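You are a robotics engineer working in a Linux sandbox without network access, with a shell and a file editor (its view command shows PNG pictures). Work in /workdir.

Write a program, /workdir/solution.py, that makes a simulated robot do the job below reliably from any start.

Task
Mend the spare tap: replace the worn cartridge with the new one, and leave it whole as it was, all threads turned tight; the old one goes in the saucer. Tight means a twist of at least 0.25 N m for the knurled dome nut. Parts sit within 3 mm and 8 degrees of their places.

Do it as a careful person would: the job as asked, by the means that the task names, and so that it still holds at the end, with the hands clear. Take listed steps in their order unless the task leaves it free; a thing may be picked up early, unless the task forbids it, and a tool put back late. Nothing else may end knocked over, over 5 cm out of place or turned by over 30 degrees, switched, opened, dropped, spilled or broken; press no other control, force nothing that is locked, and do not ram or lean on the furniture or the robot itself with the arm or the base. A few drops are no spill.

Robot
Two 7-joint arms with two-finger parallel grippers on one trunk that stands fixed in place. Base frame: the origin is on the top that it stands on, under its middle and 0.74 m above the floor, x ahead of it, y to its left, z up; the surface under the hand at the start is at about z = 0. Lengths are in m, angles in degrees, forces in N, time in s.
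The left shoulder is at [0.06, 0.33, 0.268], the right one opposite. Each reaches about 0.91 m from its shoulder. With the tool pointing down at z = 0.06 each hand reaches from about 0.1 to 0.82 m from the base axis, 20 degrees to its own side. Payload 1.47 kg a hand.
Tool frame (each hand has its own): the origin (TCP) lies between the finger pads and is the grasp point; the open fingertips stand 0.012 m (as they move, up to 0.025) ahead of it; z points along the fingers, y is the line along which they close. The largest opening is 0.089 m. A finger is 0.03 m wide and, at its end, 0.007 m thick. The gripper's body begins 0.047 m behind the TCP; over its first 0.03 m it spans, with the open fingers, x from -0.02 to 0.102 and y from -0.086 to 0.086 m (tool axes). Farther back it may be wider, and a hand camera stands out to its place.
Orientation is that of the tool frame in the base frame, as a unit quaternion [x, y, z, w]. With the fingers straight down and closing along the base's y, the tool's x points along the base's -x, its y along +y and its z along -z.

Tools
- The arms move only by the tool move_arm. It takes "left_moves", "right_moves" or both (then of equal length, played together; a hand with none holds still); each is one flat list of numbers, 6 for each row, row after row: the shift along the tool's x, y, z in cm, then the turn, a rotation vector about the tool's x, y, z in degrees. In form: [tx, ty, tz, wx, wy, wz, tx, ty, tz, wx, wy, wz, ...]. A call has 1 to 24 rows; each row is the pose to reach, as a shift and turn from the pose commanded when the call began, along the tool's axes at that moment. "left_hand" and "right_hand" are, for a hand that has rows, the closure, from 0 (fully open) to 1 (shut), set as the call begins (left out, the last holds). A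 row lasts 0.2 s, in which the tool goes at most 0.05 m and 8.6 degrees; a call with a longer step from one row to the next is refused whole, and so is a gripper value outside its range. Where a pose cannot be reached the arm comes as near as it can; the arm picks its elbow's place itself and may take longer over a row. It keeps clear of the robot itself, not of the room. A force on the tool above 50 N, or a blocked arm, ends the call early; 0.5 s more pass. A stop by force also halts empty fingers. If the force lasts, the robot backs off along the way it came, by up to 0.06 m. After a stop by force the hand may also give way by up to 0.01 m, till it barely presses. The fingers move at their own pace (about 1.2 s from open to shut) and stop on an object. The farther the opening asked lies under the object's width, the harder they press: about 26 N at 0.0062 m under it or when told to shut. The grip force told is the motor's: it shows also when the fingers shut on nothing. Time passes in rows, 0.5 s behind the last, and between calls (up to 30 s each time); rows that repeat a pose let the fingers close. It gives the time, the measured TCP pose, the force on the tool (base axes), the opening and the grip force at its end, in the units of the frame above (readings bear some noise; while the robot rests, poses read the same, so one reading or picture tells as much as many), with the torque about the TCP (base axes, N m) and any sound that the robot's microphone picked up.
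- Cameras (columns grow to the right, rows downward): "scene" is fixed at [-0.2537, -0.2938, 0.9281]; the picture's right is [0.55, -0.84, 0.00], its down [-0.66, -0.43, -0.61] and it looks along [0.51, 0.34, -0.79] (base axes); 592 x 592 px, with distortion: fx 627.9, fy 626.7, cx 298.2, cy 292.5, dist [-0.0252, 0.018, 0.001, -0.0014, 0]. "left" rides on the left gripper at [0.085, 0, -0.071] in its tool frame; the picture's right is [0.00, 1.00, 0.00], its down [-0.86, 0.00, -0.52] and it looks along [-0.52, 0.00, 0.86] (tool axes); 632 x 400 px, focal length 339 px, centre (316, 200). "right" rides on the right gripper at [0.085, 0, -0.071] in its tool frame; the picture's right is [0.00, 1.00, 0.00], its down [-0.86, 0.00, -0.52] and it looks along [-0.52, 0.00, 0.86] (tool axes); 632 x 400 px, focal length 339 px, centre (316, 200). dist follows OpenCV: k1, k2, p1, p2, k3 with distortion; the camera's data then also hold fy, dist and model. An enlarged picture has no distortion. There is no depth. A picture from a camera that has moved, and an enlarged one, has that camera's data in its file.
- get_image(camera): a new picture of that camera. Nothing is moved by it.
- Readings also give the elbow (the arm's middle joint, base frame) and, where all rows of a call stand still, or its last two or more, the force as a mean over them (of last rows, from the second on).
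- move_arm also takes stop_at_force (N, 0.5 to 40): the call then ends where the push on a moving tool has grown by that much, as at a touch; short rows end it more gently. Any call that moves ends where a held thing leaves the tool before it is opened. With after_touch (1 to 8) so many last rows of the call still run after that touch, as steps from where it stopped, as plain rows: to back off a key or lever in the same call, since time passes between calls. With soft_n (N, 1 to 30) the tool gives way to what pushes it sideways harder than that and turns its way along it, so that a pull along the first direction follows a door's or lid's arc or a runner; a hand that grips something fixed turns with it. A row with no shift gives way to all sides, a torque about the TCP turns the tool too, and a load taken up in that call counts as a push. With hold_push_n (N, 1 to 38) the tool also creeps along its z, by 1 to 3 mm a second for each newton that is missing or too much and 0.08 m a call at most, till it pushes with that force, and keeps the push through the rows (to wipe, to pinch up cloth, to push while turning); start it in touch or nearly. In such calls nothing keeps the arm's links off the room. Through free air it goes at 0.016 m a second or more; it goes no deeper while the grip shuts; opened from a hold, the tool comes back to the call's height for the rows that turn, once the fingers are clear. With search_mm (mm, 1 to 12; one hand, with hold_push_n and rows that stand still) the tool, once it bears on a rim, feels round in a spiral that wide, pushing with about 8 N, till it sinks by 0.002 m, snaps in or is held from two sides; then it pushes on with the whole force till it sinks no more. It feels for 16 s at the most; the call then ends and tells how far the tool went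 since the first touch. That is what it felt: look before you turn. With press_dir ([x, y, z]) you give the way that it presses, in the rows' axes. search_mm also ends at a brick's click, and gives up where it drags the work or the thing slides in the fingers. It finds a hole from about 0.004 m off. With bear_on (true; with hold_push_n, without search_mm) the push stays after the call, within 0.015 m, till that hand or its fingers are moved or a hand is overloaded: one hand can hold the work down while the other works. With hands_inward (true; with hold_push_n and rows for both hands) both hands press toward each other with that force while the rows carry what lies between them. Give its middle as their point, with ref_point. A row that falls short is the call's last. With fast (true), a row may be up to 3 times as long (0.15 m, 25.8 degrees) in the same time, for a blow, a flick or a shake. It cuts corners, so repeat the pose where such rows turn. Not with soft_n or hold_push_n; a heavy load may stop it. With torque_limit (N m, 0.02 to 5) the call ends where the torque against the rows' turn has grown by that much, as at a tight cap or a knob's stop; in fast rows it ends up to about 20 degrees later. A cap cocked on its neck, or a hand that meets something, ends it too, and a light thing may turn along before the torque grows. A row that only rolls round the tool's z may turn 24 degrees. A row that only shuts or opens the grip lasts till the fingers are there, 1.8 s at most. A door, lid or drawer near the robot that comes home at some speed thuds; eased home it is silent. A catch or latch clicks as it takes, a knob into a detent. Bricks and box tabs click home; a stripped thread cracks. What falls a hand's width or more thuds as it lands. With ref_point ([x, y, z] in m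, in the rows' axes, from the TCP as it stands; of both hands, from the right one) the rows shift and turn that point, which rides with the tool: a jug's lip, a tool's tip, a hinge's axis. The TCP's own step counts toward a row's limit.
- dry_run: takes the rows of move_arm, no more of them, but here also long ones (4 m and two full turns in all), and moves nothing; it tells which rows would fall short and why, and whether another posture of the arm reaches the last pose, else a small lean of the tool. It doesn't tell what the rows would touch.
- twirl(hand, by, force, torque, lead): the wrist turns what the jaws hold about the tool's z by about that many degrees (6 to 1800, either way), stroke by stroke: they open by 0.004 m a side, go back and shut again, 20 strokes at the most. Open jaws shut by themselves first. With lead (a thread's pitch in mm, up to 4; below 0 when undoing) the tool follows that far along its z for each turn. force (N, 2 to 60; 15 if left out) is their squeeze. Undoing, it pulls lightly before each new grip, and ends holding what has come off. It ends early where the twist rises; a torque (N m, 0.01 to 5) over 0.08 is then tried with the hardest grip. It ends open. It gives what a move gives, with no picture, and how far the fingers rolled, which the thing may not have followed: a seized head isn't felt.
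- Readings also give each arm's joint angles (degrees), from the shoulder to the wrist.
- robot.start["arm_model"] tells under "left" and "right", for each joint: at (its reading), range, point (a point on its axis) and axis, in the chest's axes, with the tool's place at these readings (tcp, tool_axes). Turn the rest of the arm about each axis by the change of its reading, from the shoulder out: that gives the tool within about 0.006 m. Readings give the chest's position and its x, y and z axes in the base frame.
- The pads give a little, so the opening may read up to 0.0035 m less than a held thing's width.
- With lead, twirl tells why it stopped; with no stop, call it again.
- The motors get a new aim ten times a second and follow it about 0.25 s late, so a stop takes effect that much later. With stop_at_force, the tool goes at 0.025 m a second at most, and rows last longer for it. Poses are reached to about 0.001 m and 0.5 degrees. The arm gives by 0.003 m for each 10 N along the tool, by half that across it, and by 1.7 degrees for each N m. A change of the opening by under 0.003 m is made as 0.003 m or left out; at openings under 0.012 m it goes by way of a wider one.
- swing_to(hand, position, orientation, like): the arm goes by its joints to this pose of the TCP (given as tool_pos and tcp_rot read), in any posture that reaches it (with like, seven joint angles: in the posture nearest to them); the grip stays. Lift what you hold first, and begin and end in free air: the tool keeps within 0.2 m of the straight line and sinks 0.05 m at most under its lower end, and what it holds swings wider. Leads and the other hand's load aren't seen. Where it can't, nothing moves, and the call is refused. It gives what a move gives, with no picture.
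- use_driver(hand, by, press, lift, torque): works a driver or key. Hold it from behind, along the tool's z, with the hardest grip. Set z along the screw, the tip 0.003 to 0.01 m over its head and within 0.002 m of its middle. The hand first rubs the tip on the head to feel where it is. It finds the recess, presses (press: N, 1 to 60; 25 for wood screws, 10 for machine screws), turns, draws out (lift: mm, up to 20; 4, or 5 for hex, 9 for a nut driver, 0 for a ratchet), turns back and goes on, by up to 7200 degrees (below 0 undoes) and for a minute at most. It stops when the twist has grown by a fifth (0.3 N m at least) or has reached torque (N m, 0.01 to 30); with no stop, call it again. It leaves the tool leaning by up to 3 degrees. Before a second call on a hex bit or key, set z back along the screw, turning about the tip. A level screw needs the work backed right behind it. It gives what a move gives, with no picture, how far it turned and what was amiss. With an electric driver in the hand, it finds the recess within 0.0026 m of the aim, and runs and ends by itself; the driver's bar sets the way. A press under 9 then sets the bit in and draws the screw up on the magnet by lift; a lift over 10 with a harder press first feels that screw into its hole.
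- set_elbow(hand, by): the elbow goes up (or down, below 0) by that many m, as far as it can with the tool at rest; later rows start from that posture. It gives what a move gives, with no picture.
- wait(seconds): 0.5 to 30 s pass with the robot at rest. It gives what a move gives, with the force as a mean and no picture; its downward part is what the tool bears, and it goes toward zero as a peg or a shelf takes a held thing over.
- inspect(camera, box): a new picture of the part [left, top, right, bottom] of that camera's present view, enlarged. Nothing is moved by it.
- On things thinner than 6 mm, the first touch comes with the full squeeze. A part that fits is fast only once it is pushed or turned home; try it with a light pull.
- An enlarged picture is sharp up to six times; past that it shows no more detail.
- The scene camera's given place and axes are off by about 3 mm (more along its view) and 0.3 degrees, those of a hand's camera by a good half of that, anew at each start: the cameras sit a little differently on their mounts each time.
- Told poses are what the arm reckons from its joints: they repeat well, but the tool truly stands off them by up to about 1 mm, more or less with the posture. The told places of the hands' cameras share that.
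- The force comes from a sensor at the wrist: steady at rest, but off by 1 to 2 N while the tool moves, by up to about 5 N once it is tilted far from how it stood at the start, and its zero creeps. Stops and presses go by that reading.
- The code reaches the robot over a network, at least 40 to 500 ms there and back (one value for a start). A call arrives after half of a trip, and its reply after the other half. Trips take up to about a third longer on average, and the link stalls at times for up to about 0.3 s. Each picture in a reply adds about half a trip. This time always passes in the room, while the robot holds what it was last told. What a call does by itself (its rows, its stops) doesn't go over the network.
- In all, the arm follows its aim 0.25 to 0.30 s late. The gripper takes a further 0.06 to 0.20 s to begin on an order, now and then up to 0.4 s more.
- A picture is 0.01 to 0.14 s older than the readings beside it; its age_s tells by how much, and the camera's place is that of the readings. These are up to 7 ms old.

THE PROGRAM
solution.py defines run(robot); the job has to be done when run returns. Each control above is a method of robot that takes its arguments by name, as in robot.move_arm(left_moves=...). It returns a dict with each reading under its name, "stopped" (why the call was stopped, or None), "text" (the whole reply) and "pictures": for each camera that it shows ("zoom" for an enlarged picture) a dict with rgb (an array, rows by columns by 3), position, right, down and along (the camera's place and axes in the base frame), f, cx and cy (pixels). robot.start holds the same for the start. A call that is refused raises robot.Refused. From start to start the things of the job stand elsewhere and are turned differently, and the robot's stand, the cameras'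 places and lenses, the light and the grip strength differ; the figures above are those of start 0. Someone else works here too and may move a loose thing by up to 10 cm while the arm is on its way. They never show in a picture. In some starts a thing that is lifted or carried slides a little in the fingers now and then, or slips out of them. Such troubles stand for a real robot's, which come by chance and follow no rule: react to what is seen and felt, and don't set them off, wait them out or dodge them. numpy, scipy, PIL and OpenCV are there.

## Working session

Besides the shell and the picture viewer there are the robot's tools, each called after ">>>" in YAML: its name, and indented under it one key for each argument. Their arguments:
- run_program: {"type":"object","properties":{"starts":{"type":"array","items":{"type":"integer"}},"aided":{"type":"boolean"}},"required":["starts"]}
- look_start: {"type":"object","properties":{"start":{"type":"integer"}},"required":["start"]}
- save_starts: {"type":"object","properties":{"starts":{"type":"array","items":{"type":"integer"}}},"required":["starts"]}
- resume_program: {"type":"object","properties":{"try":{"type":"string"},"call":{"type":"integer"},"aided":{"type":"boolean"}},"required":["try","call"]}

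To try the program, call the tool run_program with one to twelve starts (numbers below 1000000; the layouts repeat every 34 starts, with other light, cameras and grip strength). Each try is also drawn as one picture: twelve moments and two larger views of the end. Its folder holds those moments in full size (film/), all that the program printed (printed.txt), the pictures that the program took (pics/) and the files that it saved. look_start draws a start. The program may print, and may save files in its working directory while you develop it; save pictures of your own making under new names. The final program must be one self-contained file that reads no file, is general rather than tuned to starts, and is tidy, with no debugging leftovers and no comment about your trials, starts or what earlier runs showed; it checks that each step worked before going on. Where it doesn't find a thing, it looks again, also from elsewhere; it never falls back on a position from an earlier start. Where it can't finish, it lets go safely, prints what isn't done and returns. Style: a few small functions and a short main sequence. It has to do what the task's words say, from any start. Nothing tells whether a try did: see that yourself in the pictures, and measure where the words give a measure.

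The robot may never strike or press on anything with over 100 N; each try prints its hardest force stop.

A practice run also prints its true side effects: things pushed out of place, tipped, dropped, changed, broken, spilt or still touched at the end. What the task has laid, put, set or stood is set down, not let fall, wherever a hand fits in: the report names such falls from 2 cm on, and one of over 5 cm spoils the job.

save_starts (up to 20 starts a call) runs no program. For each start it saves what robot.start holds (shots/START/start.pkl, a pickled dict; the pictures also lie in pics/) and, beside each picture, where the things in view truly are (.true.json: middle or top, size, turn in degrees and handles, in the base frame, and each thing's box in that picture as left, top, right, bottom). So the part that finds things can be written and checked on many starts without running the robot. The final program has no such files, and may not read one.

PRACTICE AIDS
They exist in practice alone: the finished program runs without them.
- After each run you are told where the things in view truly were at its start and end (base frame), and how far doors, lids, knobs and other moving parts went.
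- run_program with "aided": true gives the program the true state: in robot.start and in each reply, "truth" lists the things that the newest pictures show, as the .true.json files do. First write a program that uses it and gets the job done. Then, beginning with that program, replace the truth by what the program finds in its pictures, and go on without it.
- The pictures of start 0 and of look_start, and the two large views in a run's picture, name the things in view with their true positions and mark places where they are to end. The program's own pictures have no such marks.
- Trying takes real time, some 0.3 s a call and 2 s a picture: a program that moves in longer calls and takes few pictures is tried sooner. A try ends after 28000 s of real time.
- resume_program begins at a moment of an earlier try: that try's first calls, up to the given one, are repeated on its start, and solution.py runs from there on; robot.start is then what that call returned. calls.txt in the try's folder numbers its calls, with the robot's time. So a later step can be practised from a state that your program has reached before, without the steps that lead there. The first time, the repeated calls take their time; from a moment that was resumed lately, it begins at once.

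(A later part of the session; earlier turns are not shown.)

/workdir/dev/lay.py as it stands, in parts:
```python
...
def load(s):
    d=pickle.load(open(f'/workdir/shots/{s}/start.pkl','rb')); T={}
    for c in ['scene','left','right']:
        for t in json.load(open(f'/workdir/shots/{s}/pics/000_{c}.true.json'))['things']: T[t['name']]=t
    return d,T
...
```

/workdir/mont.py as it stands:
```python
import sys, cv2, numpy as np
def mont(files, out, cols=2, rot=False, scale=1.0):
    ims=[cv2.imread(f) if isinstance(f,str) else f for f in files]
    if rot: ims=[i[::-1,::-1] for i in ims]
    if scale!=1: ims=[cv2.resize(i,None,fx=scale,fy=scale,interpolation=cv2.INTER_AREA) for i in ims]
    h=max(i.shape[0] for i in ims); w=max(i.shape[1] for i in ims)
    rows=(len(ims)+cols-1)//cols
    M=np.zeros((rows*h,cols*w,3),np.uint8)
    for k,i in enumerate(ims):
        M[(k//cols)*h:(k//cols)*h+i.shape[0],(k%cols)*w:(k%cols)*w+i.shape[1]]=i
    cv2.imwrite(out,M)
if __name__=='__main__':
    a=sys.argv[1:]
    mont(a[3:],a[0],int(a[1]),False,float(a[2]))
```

View /workdir/pics/m.png

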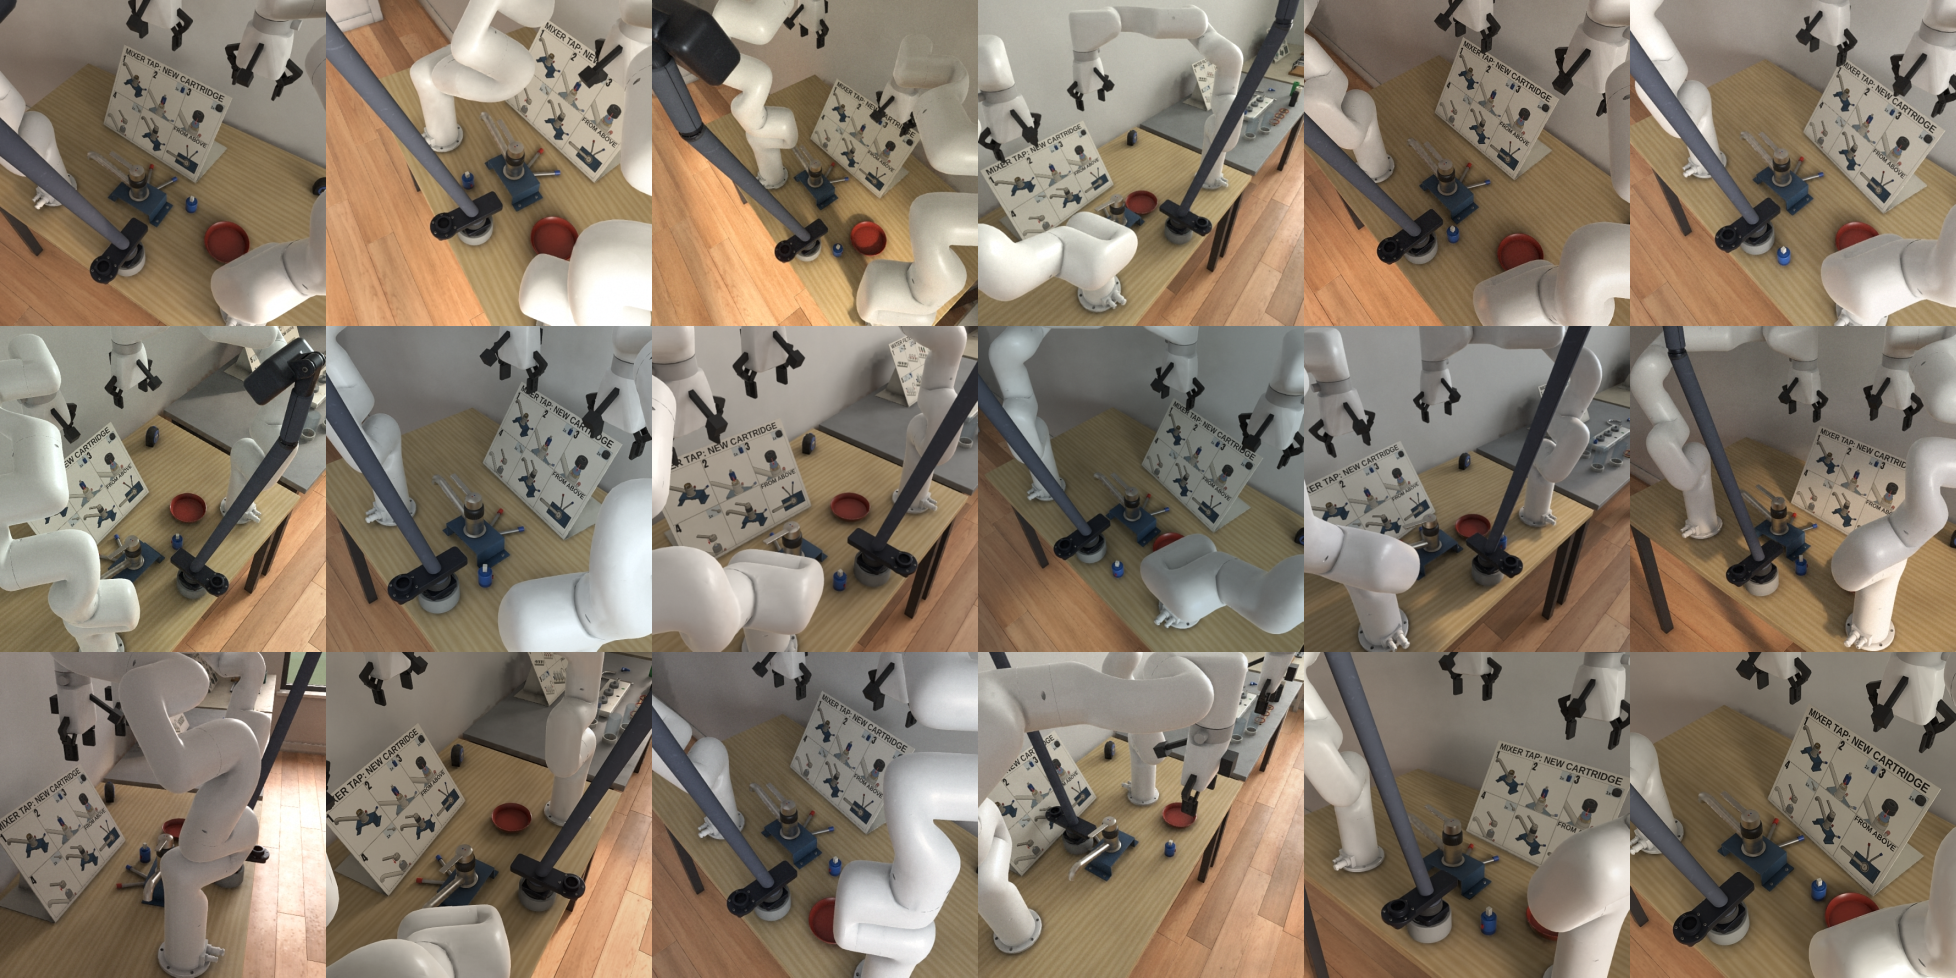

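View /workdir/pics/m2.png

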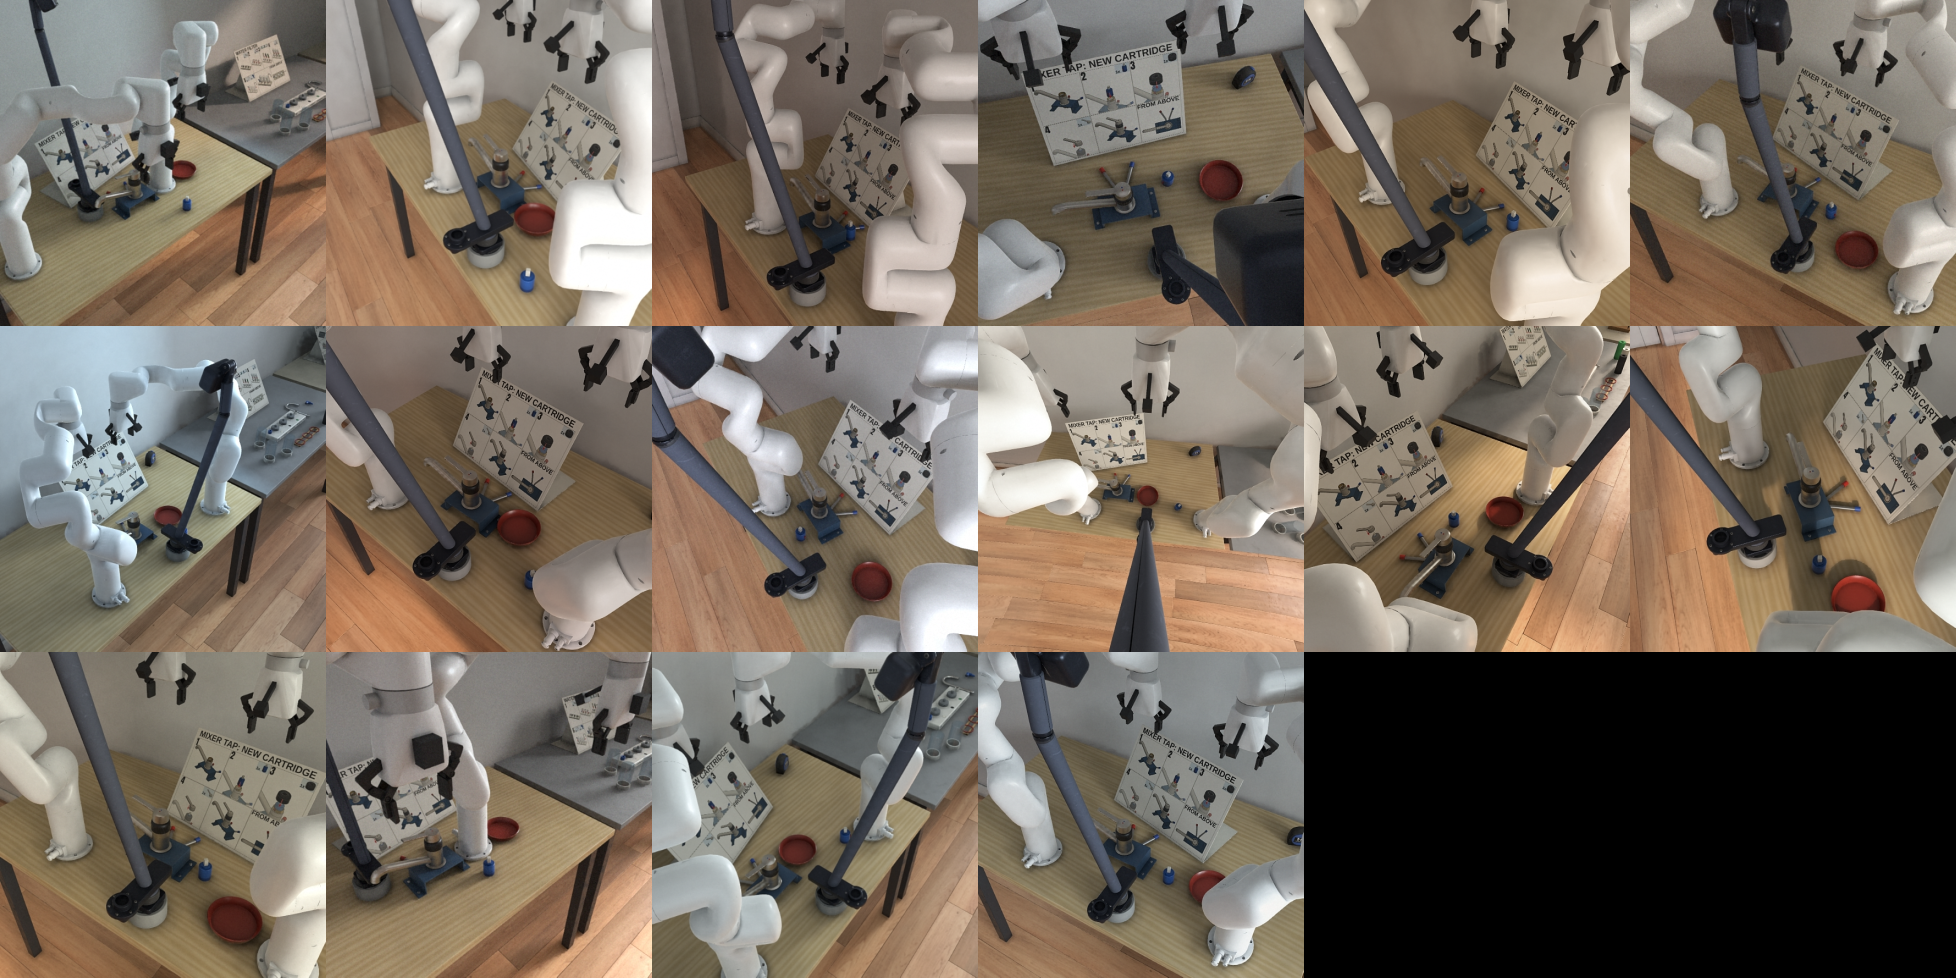

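```bash
cd /workdir && ls runs/*/*.png | grep -v film | tr '\n' ' '; python3 mont.py pics/m.png 4 0.75 runs/004_start0/[a-z][0-9]*.png runs/005_start0/a*.png
```

```text
runs/004_start0/cart_zoom.png runs/004_start0/leaf_zoom.png runs/004_start0/leafa_zoom.png runs/004_start0/leafb_zoom.png runs/004_start0/leafc_zoom.png runs/004_start0/leafd_zoom.png runs/004_start0/tap2_zoom.png runs/004_start0/tap_zoom.png runs/005_start0/a0.png runs/005_start0/a1.png runs/005_start0/a2.png runs/005_start0/a3.png runs/005_start0/a4.png runs/005_start0/a5.png runs/006_start0/a0.png runs/006_start0/a1.png runs/006_start0/a2.png runs/006_start0/a3.png runs/006_start0/a4.png runs/006_start0/b0.png runs/006_start0/b1.png runs/006_start0/b2.png runs/006_start0/b3.png runs/006_start0/b4.png runs/006_start0/b5.png runs/007_start0/a0.png runs/007_start0/a1.png runs/007_start0/a2.png runs/007_start0/a3.png runs/007_start0/a4.png runs/007_start0/a5.png runs/008_start0/a0.png runs/008_start0/a1.png runs/008_start0/a2.png runs/008_start0/a3.png runs/008_start0/a4.png runs/008_start0/a5.png runs/008_start0/a6.png runs/008_start0/a7.png runs/009_start0/a0.png runs/009_start0/a1.png runs/009_start0/a2.png runs/009_start0/a3.png runs/009_start0/a4.png runs/009_start0/a5.png runs/009_start0/a6.png runs/011_start0/a0.png runs/011_start0/b0.png runs/011_start0/b1.png runs/011_start0/b2.png runs/011_start0/b3.png runs/011_start0/c0.png runs/011_start0/c1.png runs/011_start0/c2.png runs/011_start0/c3.png runs/012_start0/a0.png runs/012_start0/b0.png runs/012_start0/b1.png runs/012_start0/b2.png runs/012_start0/b3.png runs/012_start0/c0.png runs/012_start0/c1.png runs/012_start0/c2.png runs/012_start0/c3.png runs/012_start34/a0.png runs/012_start34/b0.png runs/012_start34/b1.png runs/012_start34/b2.png runs/012_start34/b3.png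 runs/012_start34/c0.png runs/012_start34/c1.png runs/012_start34/c2.png runs/012_start34/c3.png runs/013_start68/a0.png [ WARN:0@0.016] global loadsave.cpp:275 findDecoder imread_('runs/004_start0/[a-z][0-9]*.png'): can't open/read file: check file path/integrity
Traceback (most recent call last):
  File "/workdir/mont.py", line 14, in <module>
    mont(a[3:],a[0],int(a[1]),False,float(a[2]))
    ~~~~^^^^^^^^^^^^^^^^^^^^^^^^^^^^^^^^^^^^^^^^
  File "/workdir/mont.py", line 5, in mont
    if scale!=1: ims=[cv2.resize(i,None,fx=scale,fy=scale,interpolation=cv2.INTER_AREA) for i in ims]
                      ~~~~~~~~~~^^^^^^^^^^^^^^^^^^^^^^^^^^^^^^^^^^^^^^^^^^^^^^^^^^^^^^^
cv2.error: OpenCV(4.12.0) /io/opencv/modules/imgproc/src/resize.cpp:4208: error: (-215:Assertion failed) !ssize.empty() in function 'resize'
```

View /workdir/pics/m.png

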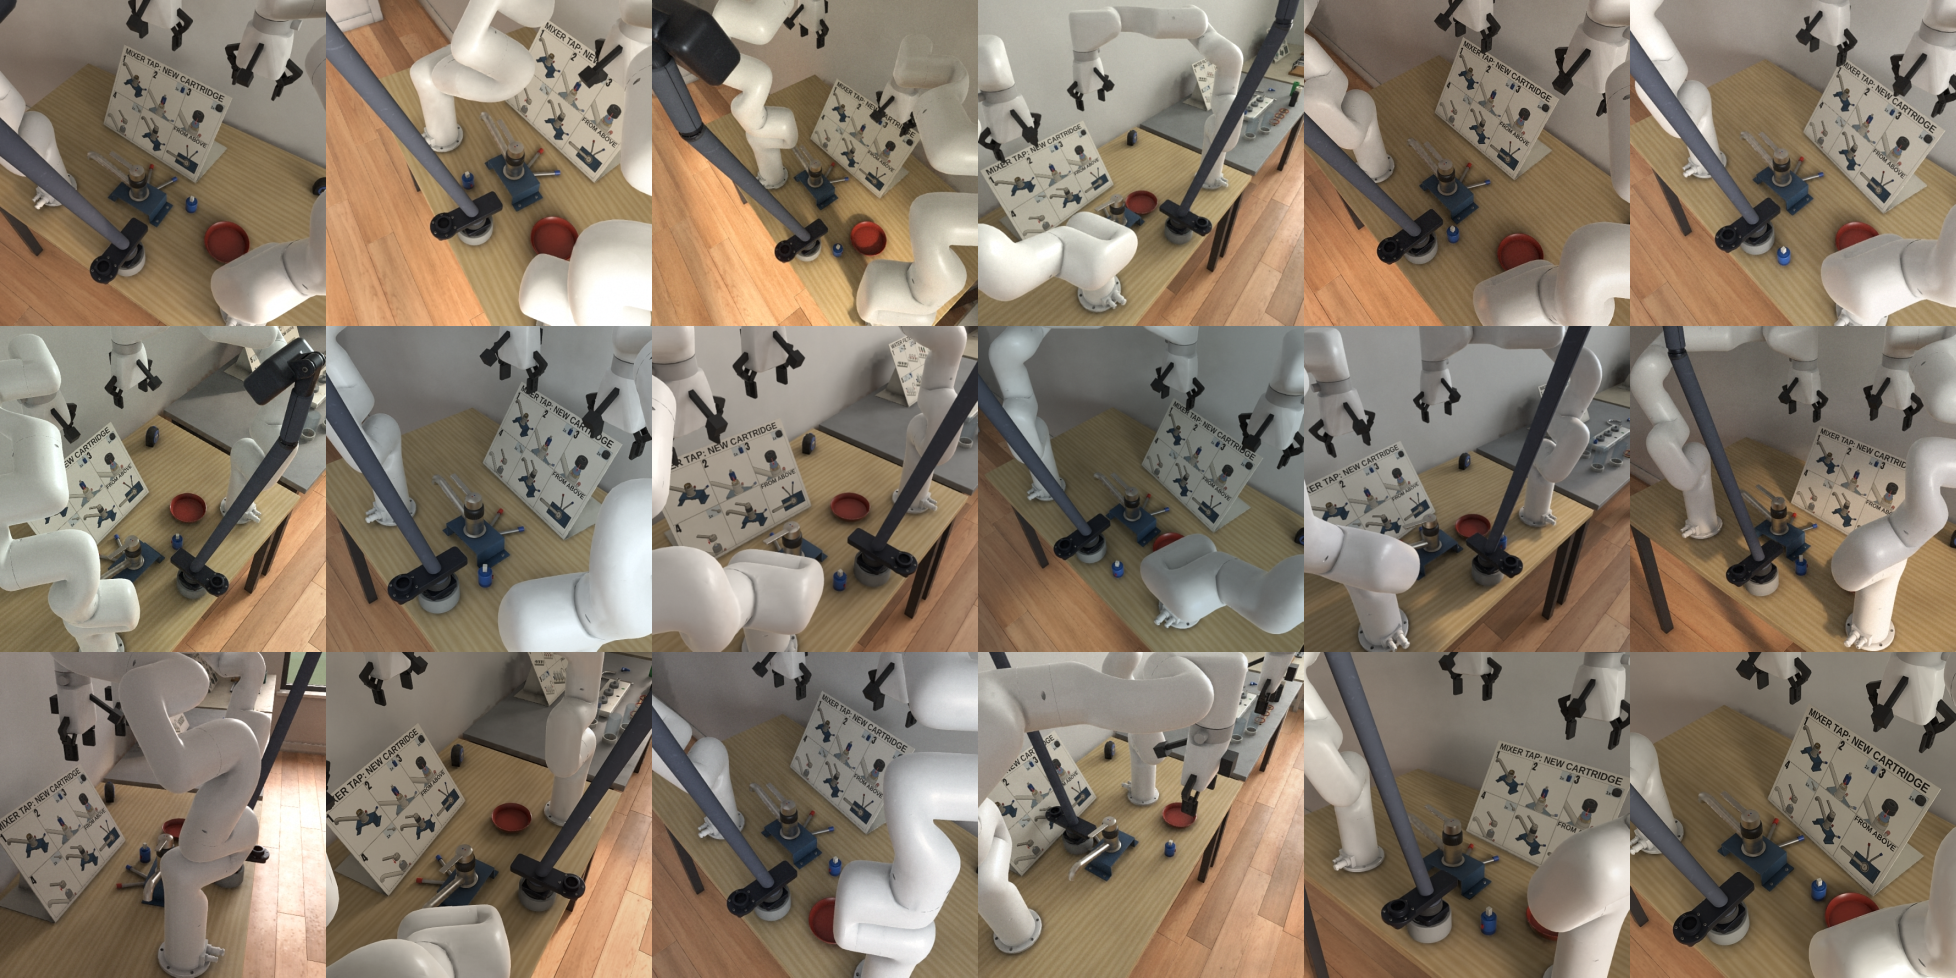

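```bash
cd /workdir && python3 mont.py pics/m.png 4 0.7 runs/005_start0/a*.png runs/008_start0/a*.png runs/009_start0/a[0-5].png; python3 mont.py pics/m2.png 2 1 runs/004_start0/cart_zoom.png runs/004_start0/tap_zoom.png
```

```text
(no output)
```

View /workdir/pics/m.png

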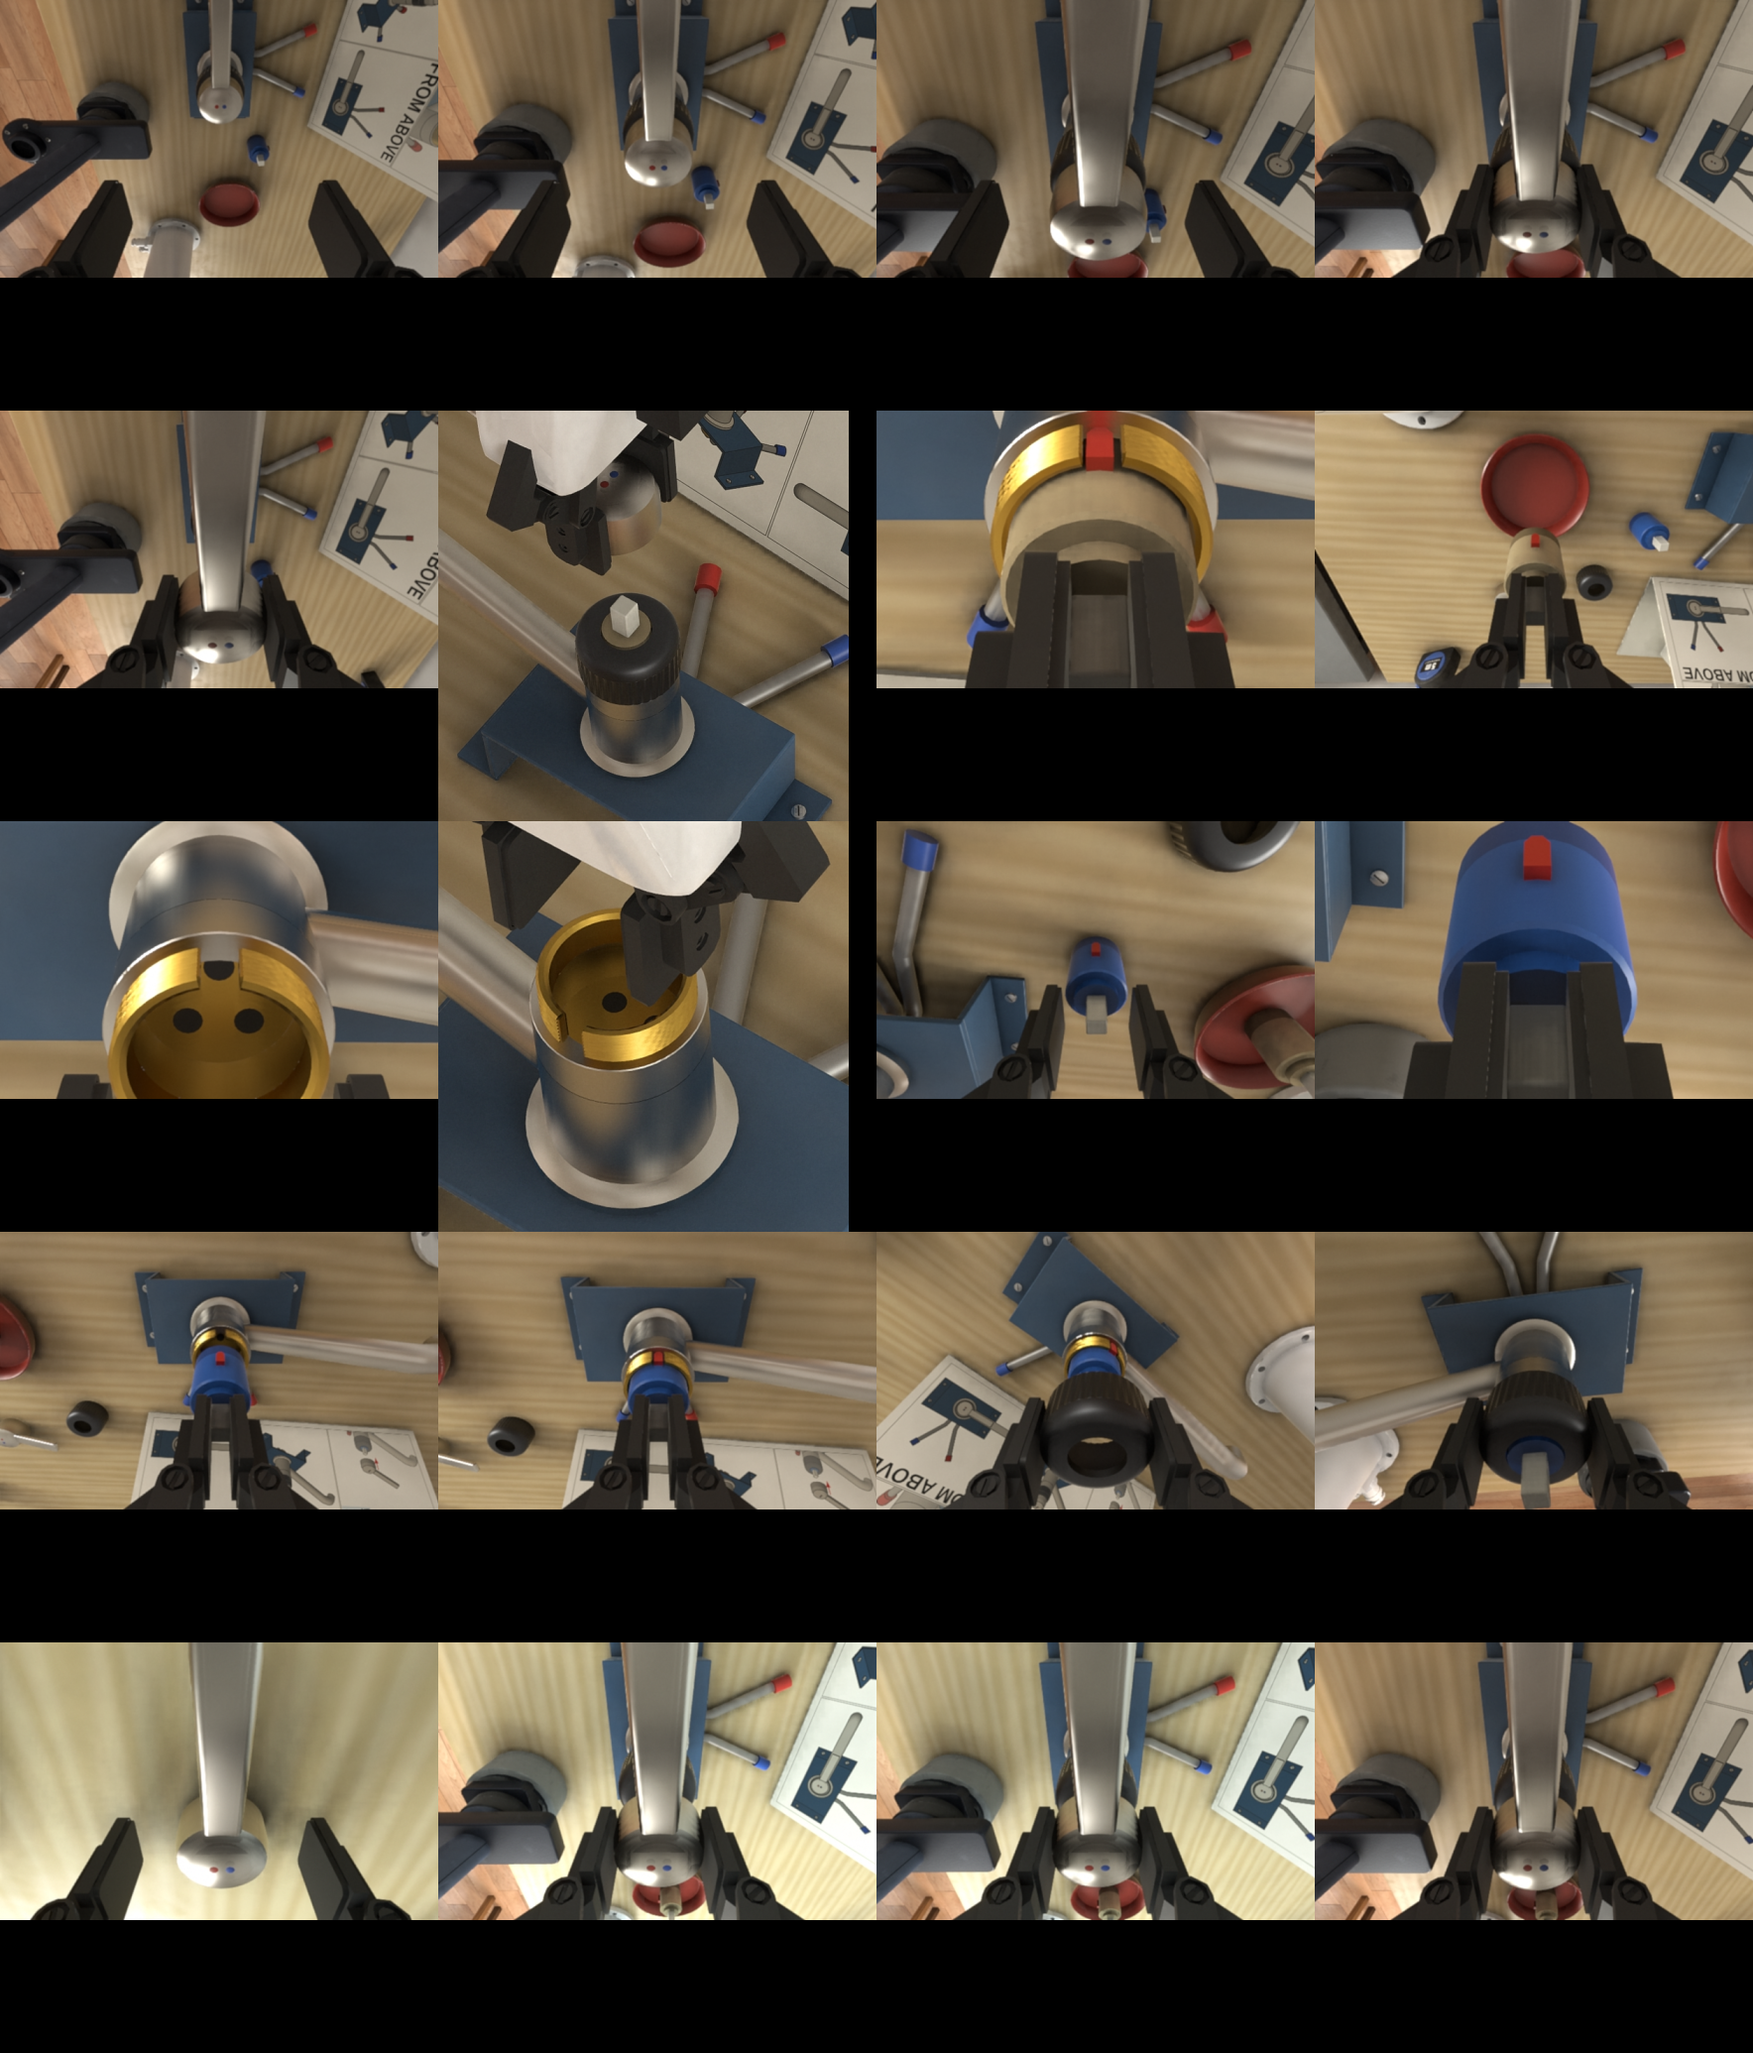

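View /workdir/pics/m2.png

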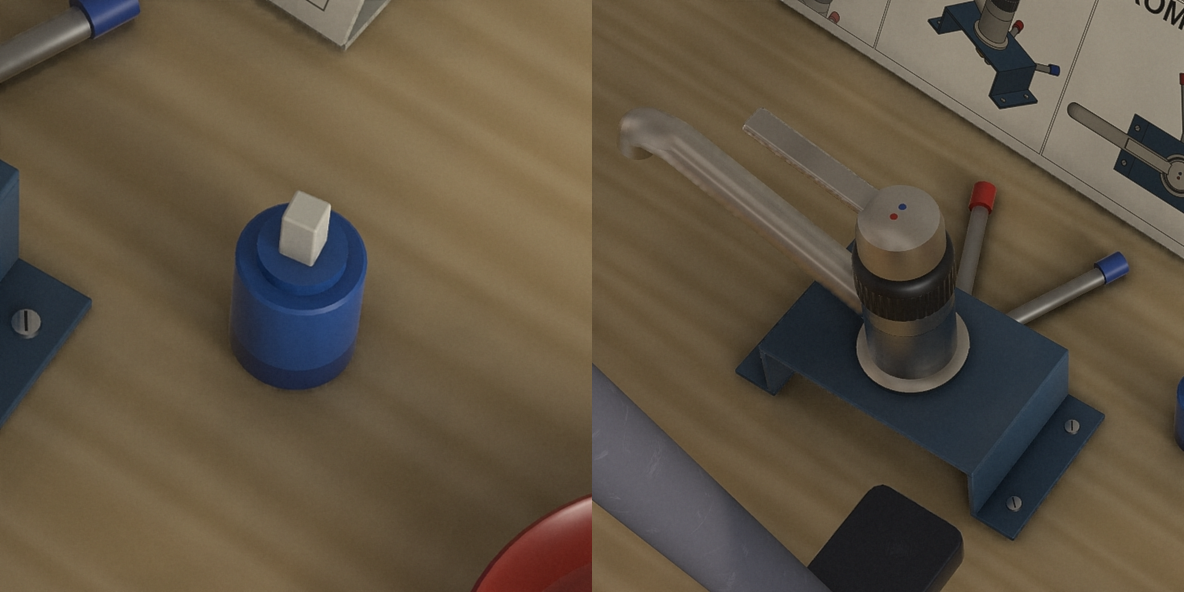

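```bash
cd /workdir && df -h . | tail -1; head -c 1500 runs/008_start0/calls.txt; ls runs/008_start0/pics runs/004_start0/pics; cat runs/004_start0/pics/00*zoom.json | head -30; cat runs/009_start0/solution.py | tail -45
```

```text
/dev/vda        252G  1.7G   80G   3% /
1 3.4 s move_arm
2 6.4 s move_arm
3 7.6 s move_arm
4 9.9 s move_arm
5 12.7 s move_arm
6 15.8 s move_arm
7 18.0 s move_arm
8 19.6 s move_arm
9 20.8 s move_arm
10 22.0 s move_arm
11 22.1 s get_image
12 23.4 s move_arm
13 25.9 s move_arm
14 26.9 s move_arm
15 27.0 s get_image
16 28.0 s move_arm
17 30.2 s move_arm
18 32.3 s move_arm
19 33.3 s move_arm
20 34.3 s move_arm
21 35.3 s move_arm
22 36.3 s move_arm
23 39.5 s move_arm
24 40.7 s move_arm
25 43.9 s move_arm
26 44.7 s move_arm
27 46.6 s move_arm
28 49.8 s move_arm
29 51.0 s move_arm
30 54.2 s move_arm
31 55.0 s move_arm
32 56.9 s move_arm
33 60.1 s move_arm
34 61.7 s move_arm
35 65.0 s move_arm
36 65.8 s move_arm
37 67.7 s move_arm
38 70.9 s move_arm
39 71.0 s get_image
40 72.5 s move_arm
41 73.7 s move_arm
42 73.7 s get_image
43 77.8 s move_arm
44 79.7 s move_arm
45 81.3 s move_arm
46 82.5 s move_arm
47 83.7 s move_arm
48 83.8 s get_image
49 85.1 s move_arm
50 88.1 s move_arm
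51 89.1 s move_arm
52 90.4 s move_arm
53 91.2 s move_arm
54 92.6 s move_arm
55 92.7 s inspect
56 93.7 s move_arm
57 94.7 s move_arm
58 95.7 s move_arm
59 97.3 s move_arm
60 99.3 s move_arm
61 99.4 s get_image
62 101.7 s move_arm
63 103.2 s move_arm
64 104.7 s move_arm
65 106.0 s move_arm
66 108.0 s move_arm
67 109.0 s move_arm
68 109.1 s inspect
69 109.2 s inspect
70 110.3 s move_arm
71 115.3 s move_arm
72 116.7 s move_arm
73 116.8 s get_image
74 118.2 s move_arm
75 119.6 s move_arm
76 119.7 s inspect
77 122.7 s move_arm
78 125.7 s move_arm
79 125.8 s runs/004_start0/pics:
000_left.json
000_left.png
000_right.json
000_right.png
000_scene.json
000_scene.png
001_zoom.json
001_zoom.png
002_zoom.json
002_zoom.png
003_zoom.json
003_zoom.png
004_zoom.json
004_zoom.png
005_zoom.json
005_zoom.png
006_zoom.json
006_zoom.png
007_zoom.json
007_zoom.png
008_zoom.json
008_zoom.png

runs/008_start0/pics:
073_zoom.json
073_zoom.png
080_right.json
080_right.png
089_zoom.json
089_zoom.png
090_zoom.json
090_zoom.png
095_right.json
095_right.png
098_zoom.json
098_zoom.png
102_right.json
102_right.png
104_right.json
104_right.png
{"position": [0.283, 0.1334, 0.5246], "right": [0.0005, 1.0, -0.0012], "down": [0.8557, 0.0002, 0.5174], "along": [0.5174, -0.0013, -0.8557], "f": 563.6, "cx": 259.5, "cy": 308.1, "age_s": 0.024}{"position": [0.283, 0.1334, 0.5245], "right": [0.0003, 1.0, -0.0011], "down": [0.8558, 0.0003, 0.5173], "along": [0.5173, -0.0011, -0.8558], "f": 1127.1, "cx": 518.9, "cy": 607.5, "age_s": 0.044}{"position": [0.283, 0.1334, 0.5245], "right": [0.0005, 1.0, -0.0011], "down": [0.8558, 0.0001, 0.5173], "along": [0.5173, -0.0012, -0.8558], "f": 1127.1, "cx": -113.1, "cy": 574.2, "age_s": 0.018}{"position": [0.283, 0.1334, 0.5245], "right": [0.0007, 1.0, -0.0011], "down": [0.8558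, -0.0, 0.5173], "along": [0.5173, -0.0012, -0.8558], "f": 1127.1, "cx": 585.4, "cy": 341.4, "age_s": 0.015}{"position": [0.283, 0.1334, 0.5245], "right": [0.0007, 1.0, -0.0011], "down": [0.8558, -0.0001, 0.5174], "along": [0.5174, -0.0013, -0.8558], "f": 1019.8, "cx": -42.1, "cy": 290.3, "age_s": 0.045}{"position": [-0.2537, -0.2938, 0.9281], "right": [0.5489, -0.8359, 0.0], "down": [-0.6593, -0.4329, -0.6148], "along": [0.5139, 0.3375, -0.7887], "f": 1953.8, "cx": 461.4, "cy": 163.4, "age_s": 0.079}{"position": [-0.2537, -0.2938, 0.9281], "right": [0.5489, -0.8359, 0.0], "down": [-0.6593, -0.4329, -0.6148], "along": [0.5139, 0.3375, -0.7887], "f": 4119.9, "cx": 579.4, "cy": 82.1, "age_s": 0.076}{"position": [-0.2537, -0.2938, 0.9281], "right": [0.5489, -0.8359, 0.0], "down": [-0.6593, -0.4329, -0.6148], "along": [0.5139, 0.3375, -0.7887], "f": 3897.5, "cx": -11.0, "cy": -202.1, "age_s": 0.072}            if t['name']==name: return t
def short(r):
    return ' | '.join(l for l in r['text'].split('\n') if not l.startswith(('left_','right_','chest','time')))
def tr(b,*names):
    for n in names:
        t=b.truth(n); print('   ',n, t and {k:v for k,v in t.items() if k!='name'})
def roll(b,h,deg,step=24,dz=0,hold=0,**kw):
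    n=int(np.ceil(abs(deg)/step))
    rows=[[0,0,dz*k/n,0,0,deg*k/n] for k in range(1,n+1)]
    rows+=[rows[-1]]*hold
    r=b.call('move_arm',**{h+'_moves':[float(x) for x in np.ravel(rows)]},**kw); b.say(h,r,'roll'); return r
def run(robot):
    b=B(robot); h='right'
    b.grip(h,0.7)
    b.go(h,[0.17,0.08,0.25],down(180))
    b.go(h,[0.33,-0.12,0.25],down(90),grip=0.1)
    b.go(h,[0.33,-0.12,0.024],down(90))
    b.grip(h,1.0)
    b.go(h,[0.33,-0.12,0.22],down(90))
    b.go(h,[0.17,0.08,0.22],down(120))
    b.go(h,[0.17,0.08,0.195],down(220));  b.pic(h,'a0'); tr(b,'knurled dome nut')
    r=b.go(h,[0.17,0.08,0.13],down(220),stop_at_force=4);tr(b,'knurled dome nut')
    for k in range(6):
        r=b.call('move_arm',right_moves=[0,0,0.15,0,0,0]);b.say(h,r,'press')
        r=roll(b,h,300,torque_limit=0.2); print(short(r)); b.pic(h,'a1'); tr(b,'knurled dome nut')
        if r['stopped']: break
        b.grip(h,0.26)
        r=roll(b,h,-300)
        b.grip(h,1)
    for k in range(8):
        r=roll(b,h,2,step=2,hold=2)
        if abs(r['right_torque'][2])>0.6: break
    b.pic(h,'a1'); tr(b,'knurled dome nut','new cartridge')
    b.grip(h,0.1)
    b.go(h,[0.17,0.08,0.25])
    b.go(h,[0.361,-0.252,0.25],down(90))
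    b.go(h,[0.361,-0.252,0.024],down(90)); b.pic(h,'a2')
    b.grip(h,1.0)
    b.go(h,[0.361,-0.252,0.22],down(90))
    b.go(h,[0.17,0.08,0.22],down(90))
    b.go(h,[0.17,0.08,0.195],down(90)); b.pic(h,'a3'); tr(b,'tap handle')
    r=b.go(h,[0.17,0.08,0.15],down(90),stop_at_force=4); print(short(r)); b.pic(h,'a4'); tr(b,'tap handle')
    r=b.go(h,[0.17,0.08,0.15],down(90),stop_at_force=20); print(short(r)); b.pic(h,'a5'); tr(b,'tap handle')
    b.grip(h,0.1)
    b.go(h,[0.17,0.08,0.25]); b.pic('scene','a6',[210,290,300,380]); tr(b,'tap handle')
```

```bash
cd /workdir && cat runs/010_start32/printed.txt | cut -c1-330 | head -70
```

```text
right [0.17, 0.08, 0.14] 0.21 every row is in reach ['stopped', 'text', 'every row is in reach', 'truth', 'pictures']
right [0.103, -0.228, 0.07] 0.58 right hand would fall short: row 2 (row 2: the arm would meet the robot's body; short by 0.152 m and 0.0 degrees; no clear posture reaches the last pose from here; it does with the tool turned by [0.0, 15.0, 0.0] degrees about the base axes) ['stopped', 'text', 'right hand would fall short', 'tru
right [0.0, -0.0, 0.3] 0.63 right hand would fall short: row 2 (row 2: the arm would meet the robot's body; short by 0.035 m and 0.0 degrees; no clear posture reaches the last pose from here) ['stopped', 'text', 'right hand would fall short', 'truth', 'pictures']
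left [0.103, -0.228, 0.07] 0.6 left hand would fall short: row 2, 3 (row 2: joint 1, 7 at its end (1 is at the shoulder); short by 0.102 m and 0.0 degrees; no clear posture reaches the last pose from here; it does with the tool turned by [0.0, 15.0, 0.0] degrees about the base axes) ['stopped', 'text', 'left hand would fall shor
1 swing right t 3.7 p [0.2998, -0.5501, 0.3997] yaw -19.9 F [0.1, 0.6, 0.1] T [-0.1, 0.02, 0.01] o 0.0887 g 0.2 q [-54.3, -27.8, 8.2, 114.5, 3.8, 93.1, -27.0] 

refused it found no way there; nothing moved
left [0.103, -0.228, 0.07] 0.54 left hand would fall short: row 1, 2 (row 1: joint 1, 7 at its end (1 is at the shoulder); short by 0.106 m and 23.0 degrees; no clear posture reaches the last pose from here; it does with the tool turned by [-14.0, 5.0, 0.0] degrees about the base axes) ['stopped', 'text', 'left hand would fall s
```

```bash
cd /workdir && cat > dev/meas.py <<'E'
import pickle, numpy as np, glob
np.set_printoptions(precision=4, suppress=True)
def onto(p,u,v,z):
    d=(u-p['cx'])/p['f']*np.array(p['right'])+(v-p['cy'])/p['f']*np.array(p['down'])+np.array(p['along'])
    o=np.array(p['position']); return o+d*(z-o[2])/d[2]
import json
for n in (6,7,8):
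    p=json.load(open(f'runs/004_start0/pics/00{n}_zoom.json')); print(n,onto(p,306,211,.171))
p=json.load(open('runs/004_start0/pics/007_zoom.json'))
c=onto(p,306.5,211.5,.171)
for nm,u,v,z in [('t1',168,343,.045),('t2',226,285,.045),('t3',474,349,.045),('t4',380,473,.045),('f1',145,371,0),('f2',183,393,0),('f3',512,416,0),('f4',420,540,0),('red',302,216,.171),('blue',311,207,.171),('lever',163,118,.184),('spout',45,120,.15),('spout tip',42,155,.125),('spoutroot',262,290,.09),('redcap',391,190,.01),('bluecap',528,262,.01),('redcap',391,190,.03),('bluecap',528,262,.03)]:
    print(nm,onto(p,u,v,z)-c*[1,1,0])
E
python3 dev/meas.py
```

```text
6 [0.1742 0.0768 0.171 ]
7 [0.1744 0.0618 0.171 ]
8 [ 0.1796 -0.0955  0.171 ]
t1 [0.0173 0.0646 0.045 ]
t2 [0.0403 0.0629 0.045 ]
t3 [ 0.0592 -0.0027  0.045 ]
t4 [ 0.0148 -0.0041  0.045 ]
f1 [ 0.0292  0.0857 -0.    ]
f2 [0.0291 0.0728 0.    ]
f3 [ 0.0717 -0.0055  0.    ]
f4 [ 0.0261 -0.007   0.    ]
red [-0.0016  0.0001  0.171 ]
blue [ 0.0016 -0.0001  0.171 ]
lever [-0.0039  0.0365  0.184 ]
spout [-0.0003  0.0775  0.15  ]
spout tip [0.0045 0.0854 0.125 ]
spoutroot [0.0201 0.0332 0.09  ]
redcap [0.1099 0.0603 0.01  ]
bluecap [0.1104 0.015  0.01  ]
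redcap [0.0981 0.0513 0.03  ]
bluecap [0.0986 0.007  0.03  ]
```

```bash
cd /workdir && sed -i 's#pics/007_zoom#pics/006_zoom#' dev/meas.py && python3 dev/meas.py; python3 mont.py pics/m.png 2 1.5 runs/005_start0/a0.png runs/009_start0/a0.png runs/008_start0/a1.png runs/009_start0/a3.png
```

```text
6 [0.1742 0.0768 0.171 ]
7 [0.1744 0.0618 0.171 ]
8 [ 0.1796 -0.0955  0.171 ]
t1 [-0.0403  0.0719  0.045 ]
t2 [0.0066 0.0689 0.045 ]
t3 [ 0.0464 -0.0669  0.045 ]
t4 [-0.0425 -0.0676  0.045 ]
f1 [-0.042   0.0936  0.    ]
f2 [-0.0416  0.0671  0.    ]
f3 [ 0.0457 -0.0924  0.    ]
f4 [-0.0439 -0.0922  0.    ]
red [-0.0034  0.0002  0.171 ]
blue [ 0.0034 -0.0002  0.171 ]
lever [0.0002 0.0864 0.184 ]
spout [-0.0146  0.1571  0.15  ]
spout tip [-0.0202  0.1598  0.125 ]
spoutroot [-0.0078  0.0291  0.09  ]
redcap [0.1311 0.0464 0.01  ]
bluecap [ 0.1315 -0.0486  0.01  ]
redcap [0.1189 0.0373 0.03  ]
bluecap [ 0.1193 -0.0556  0.03  ]
```

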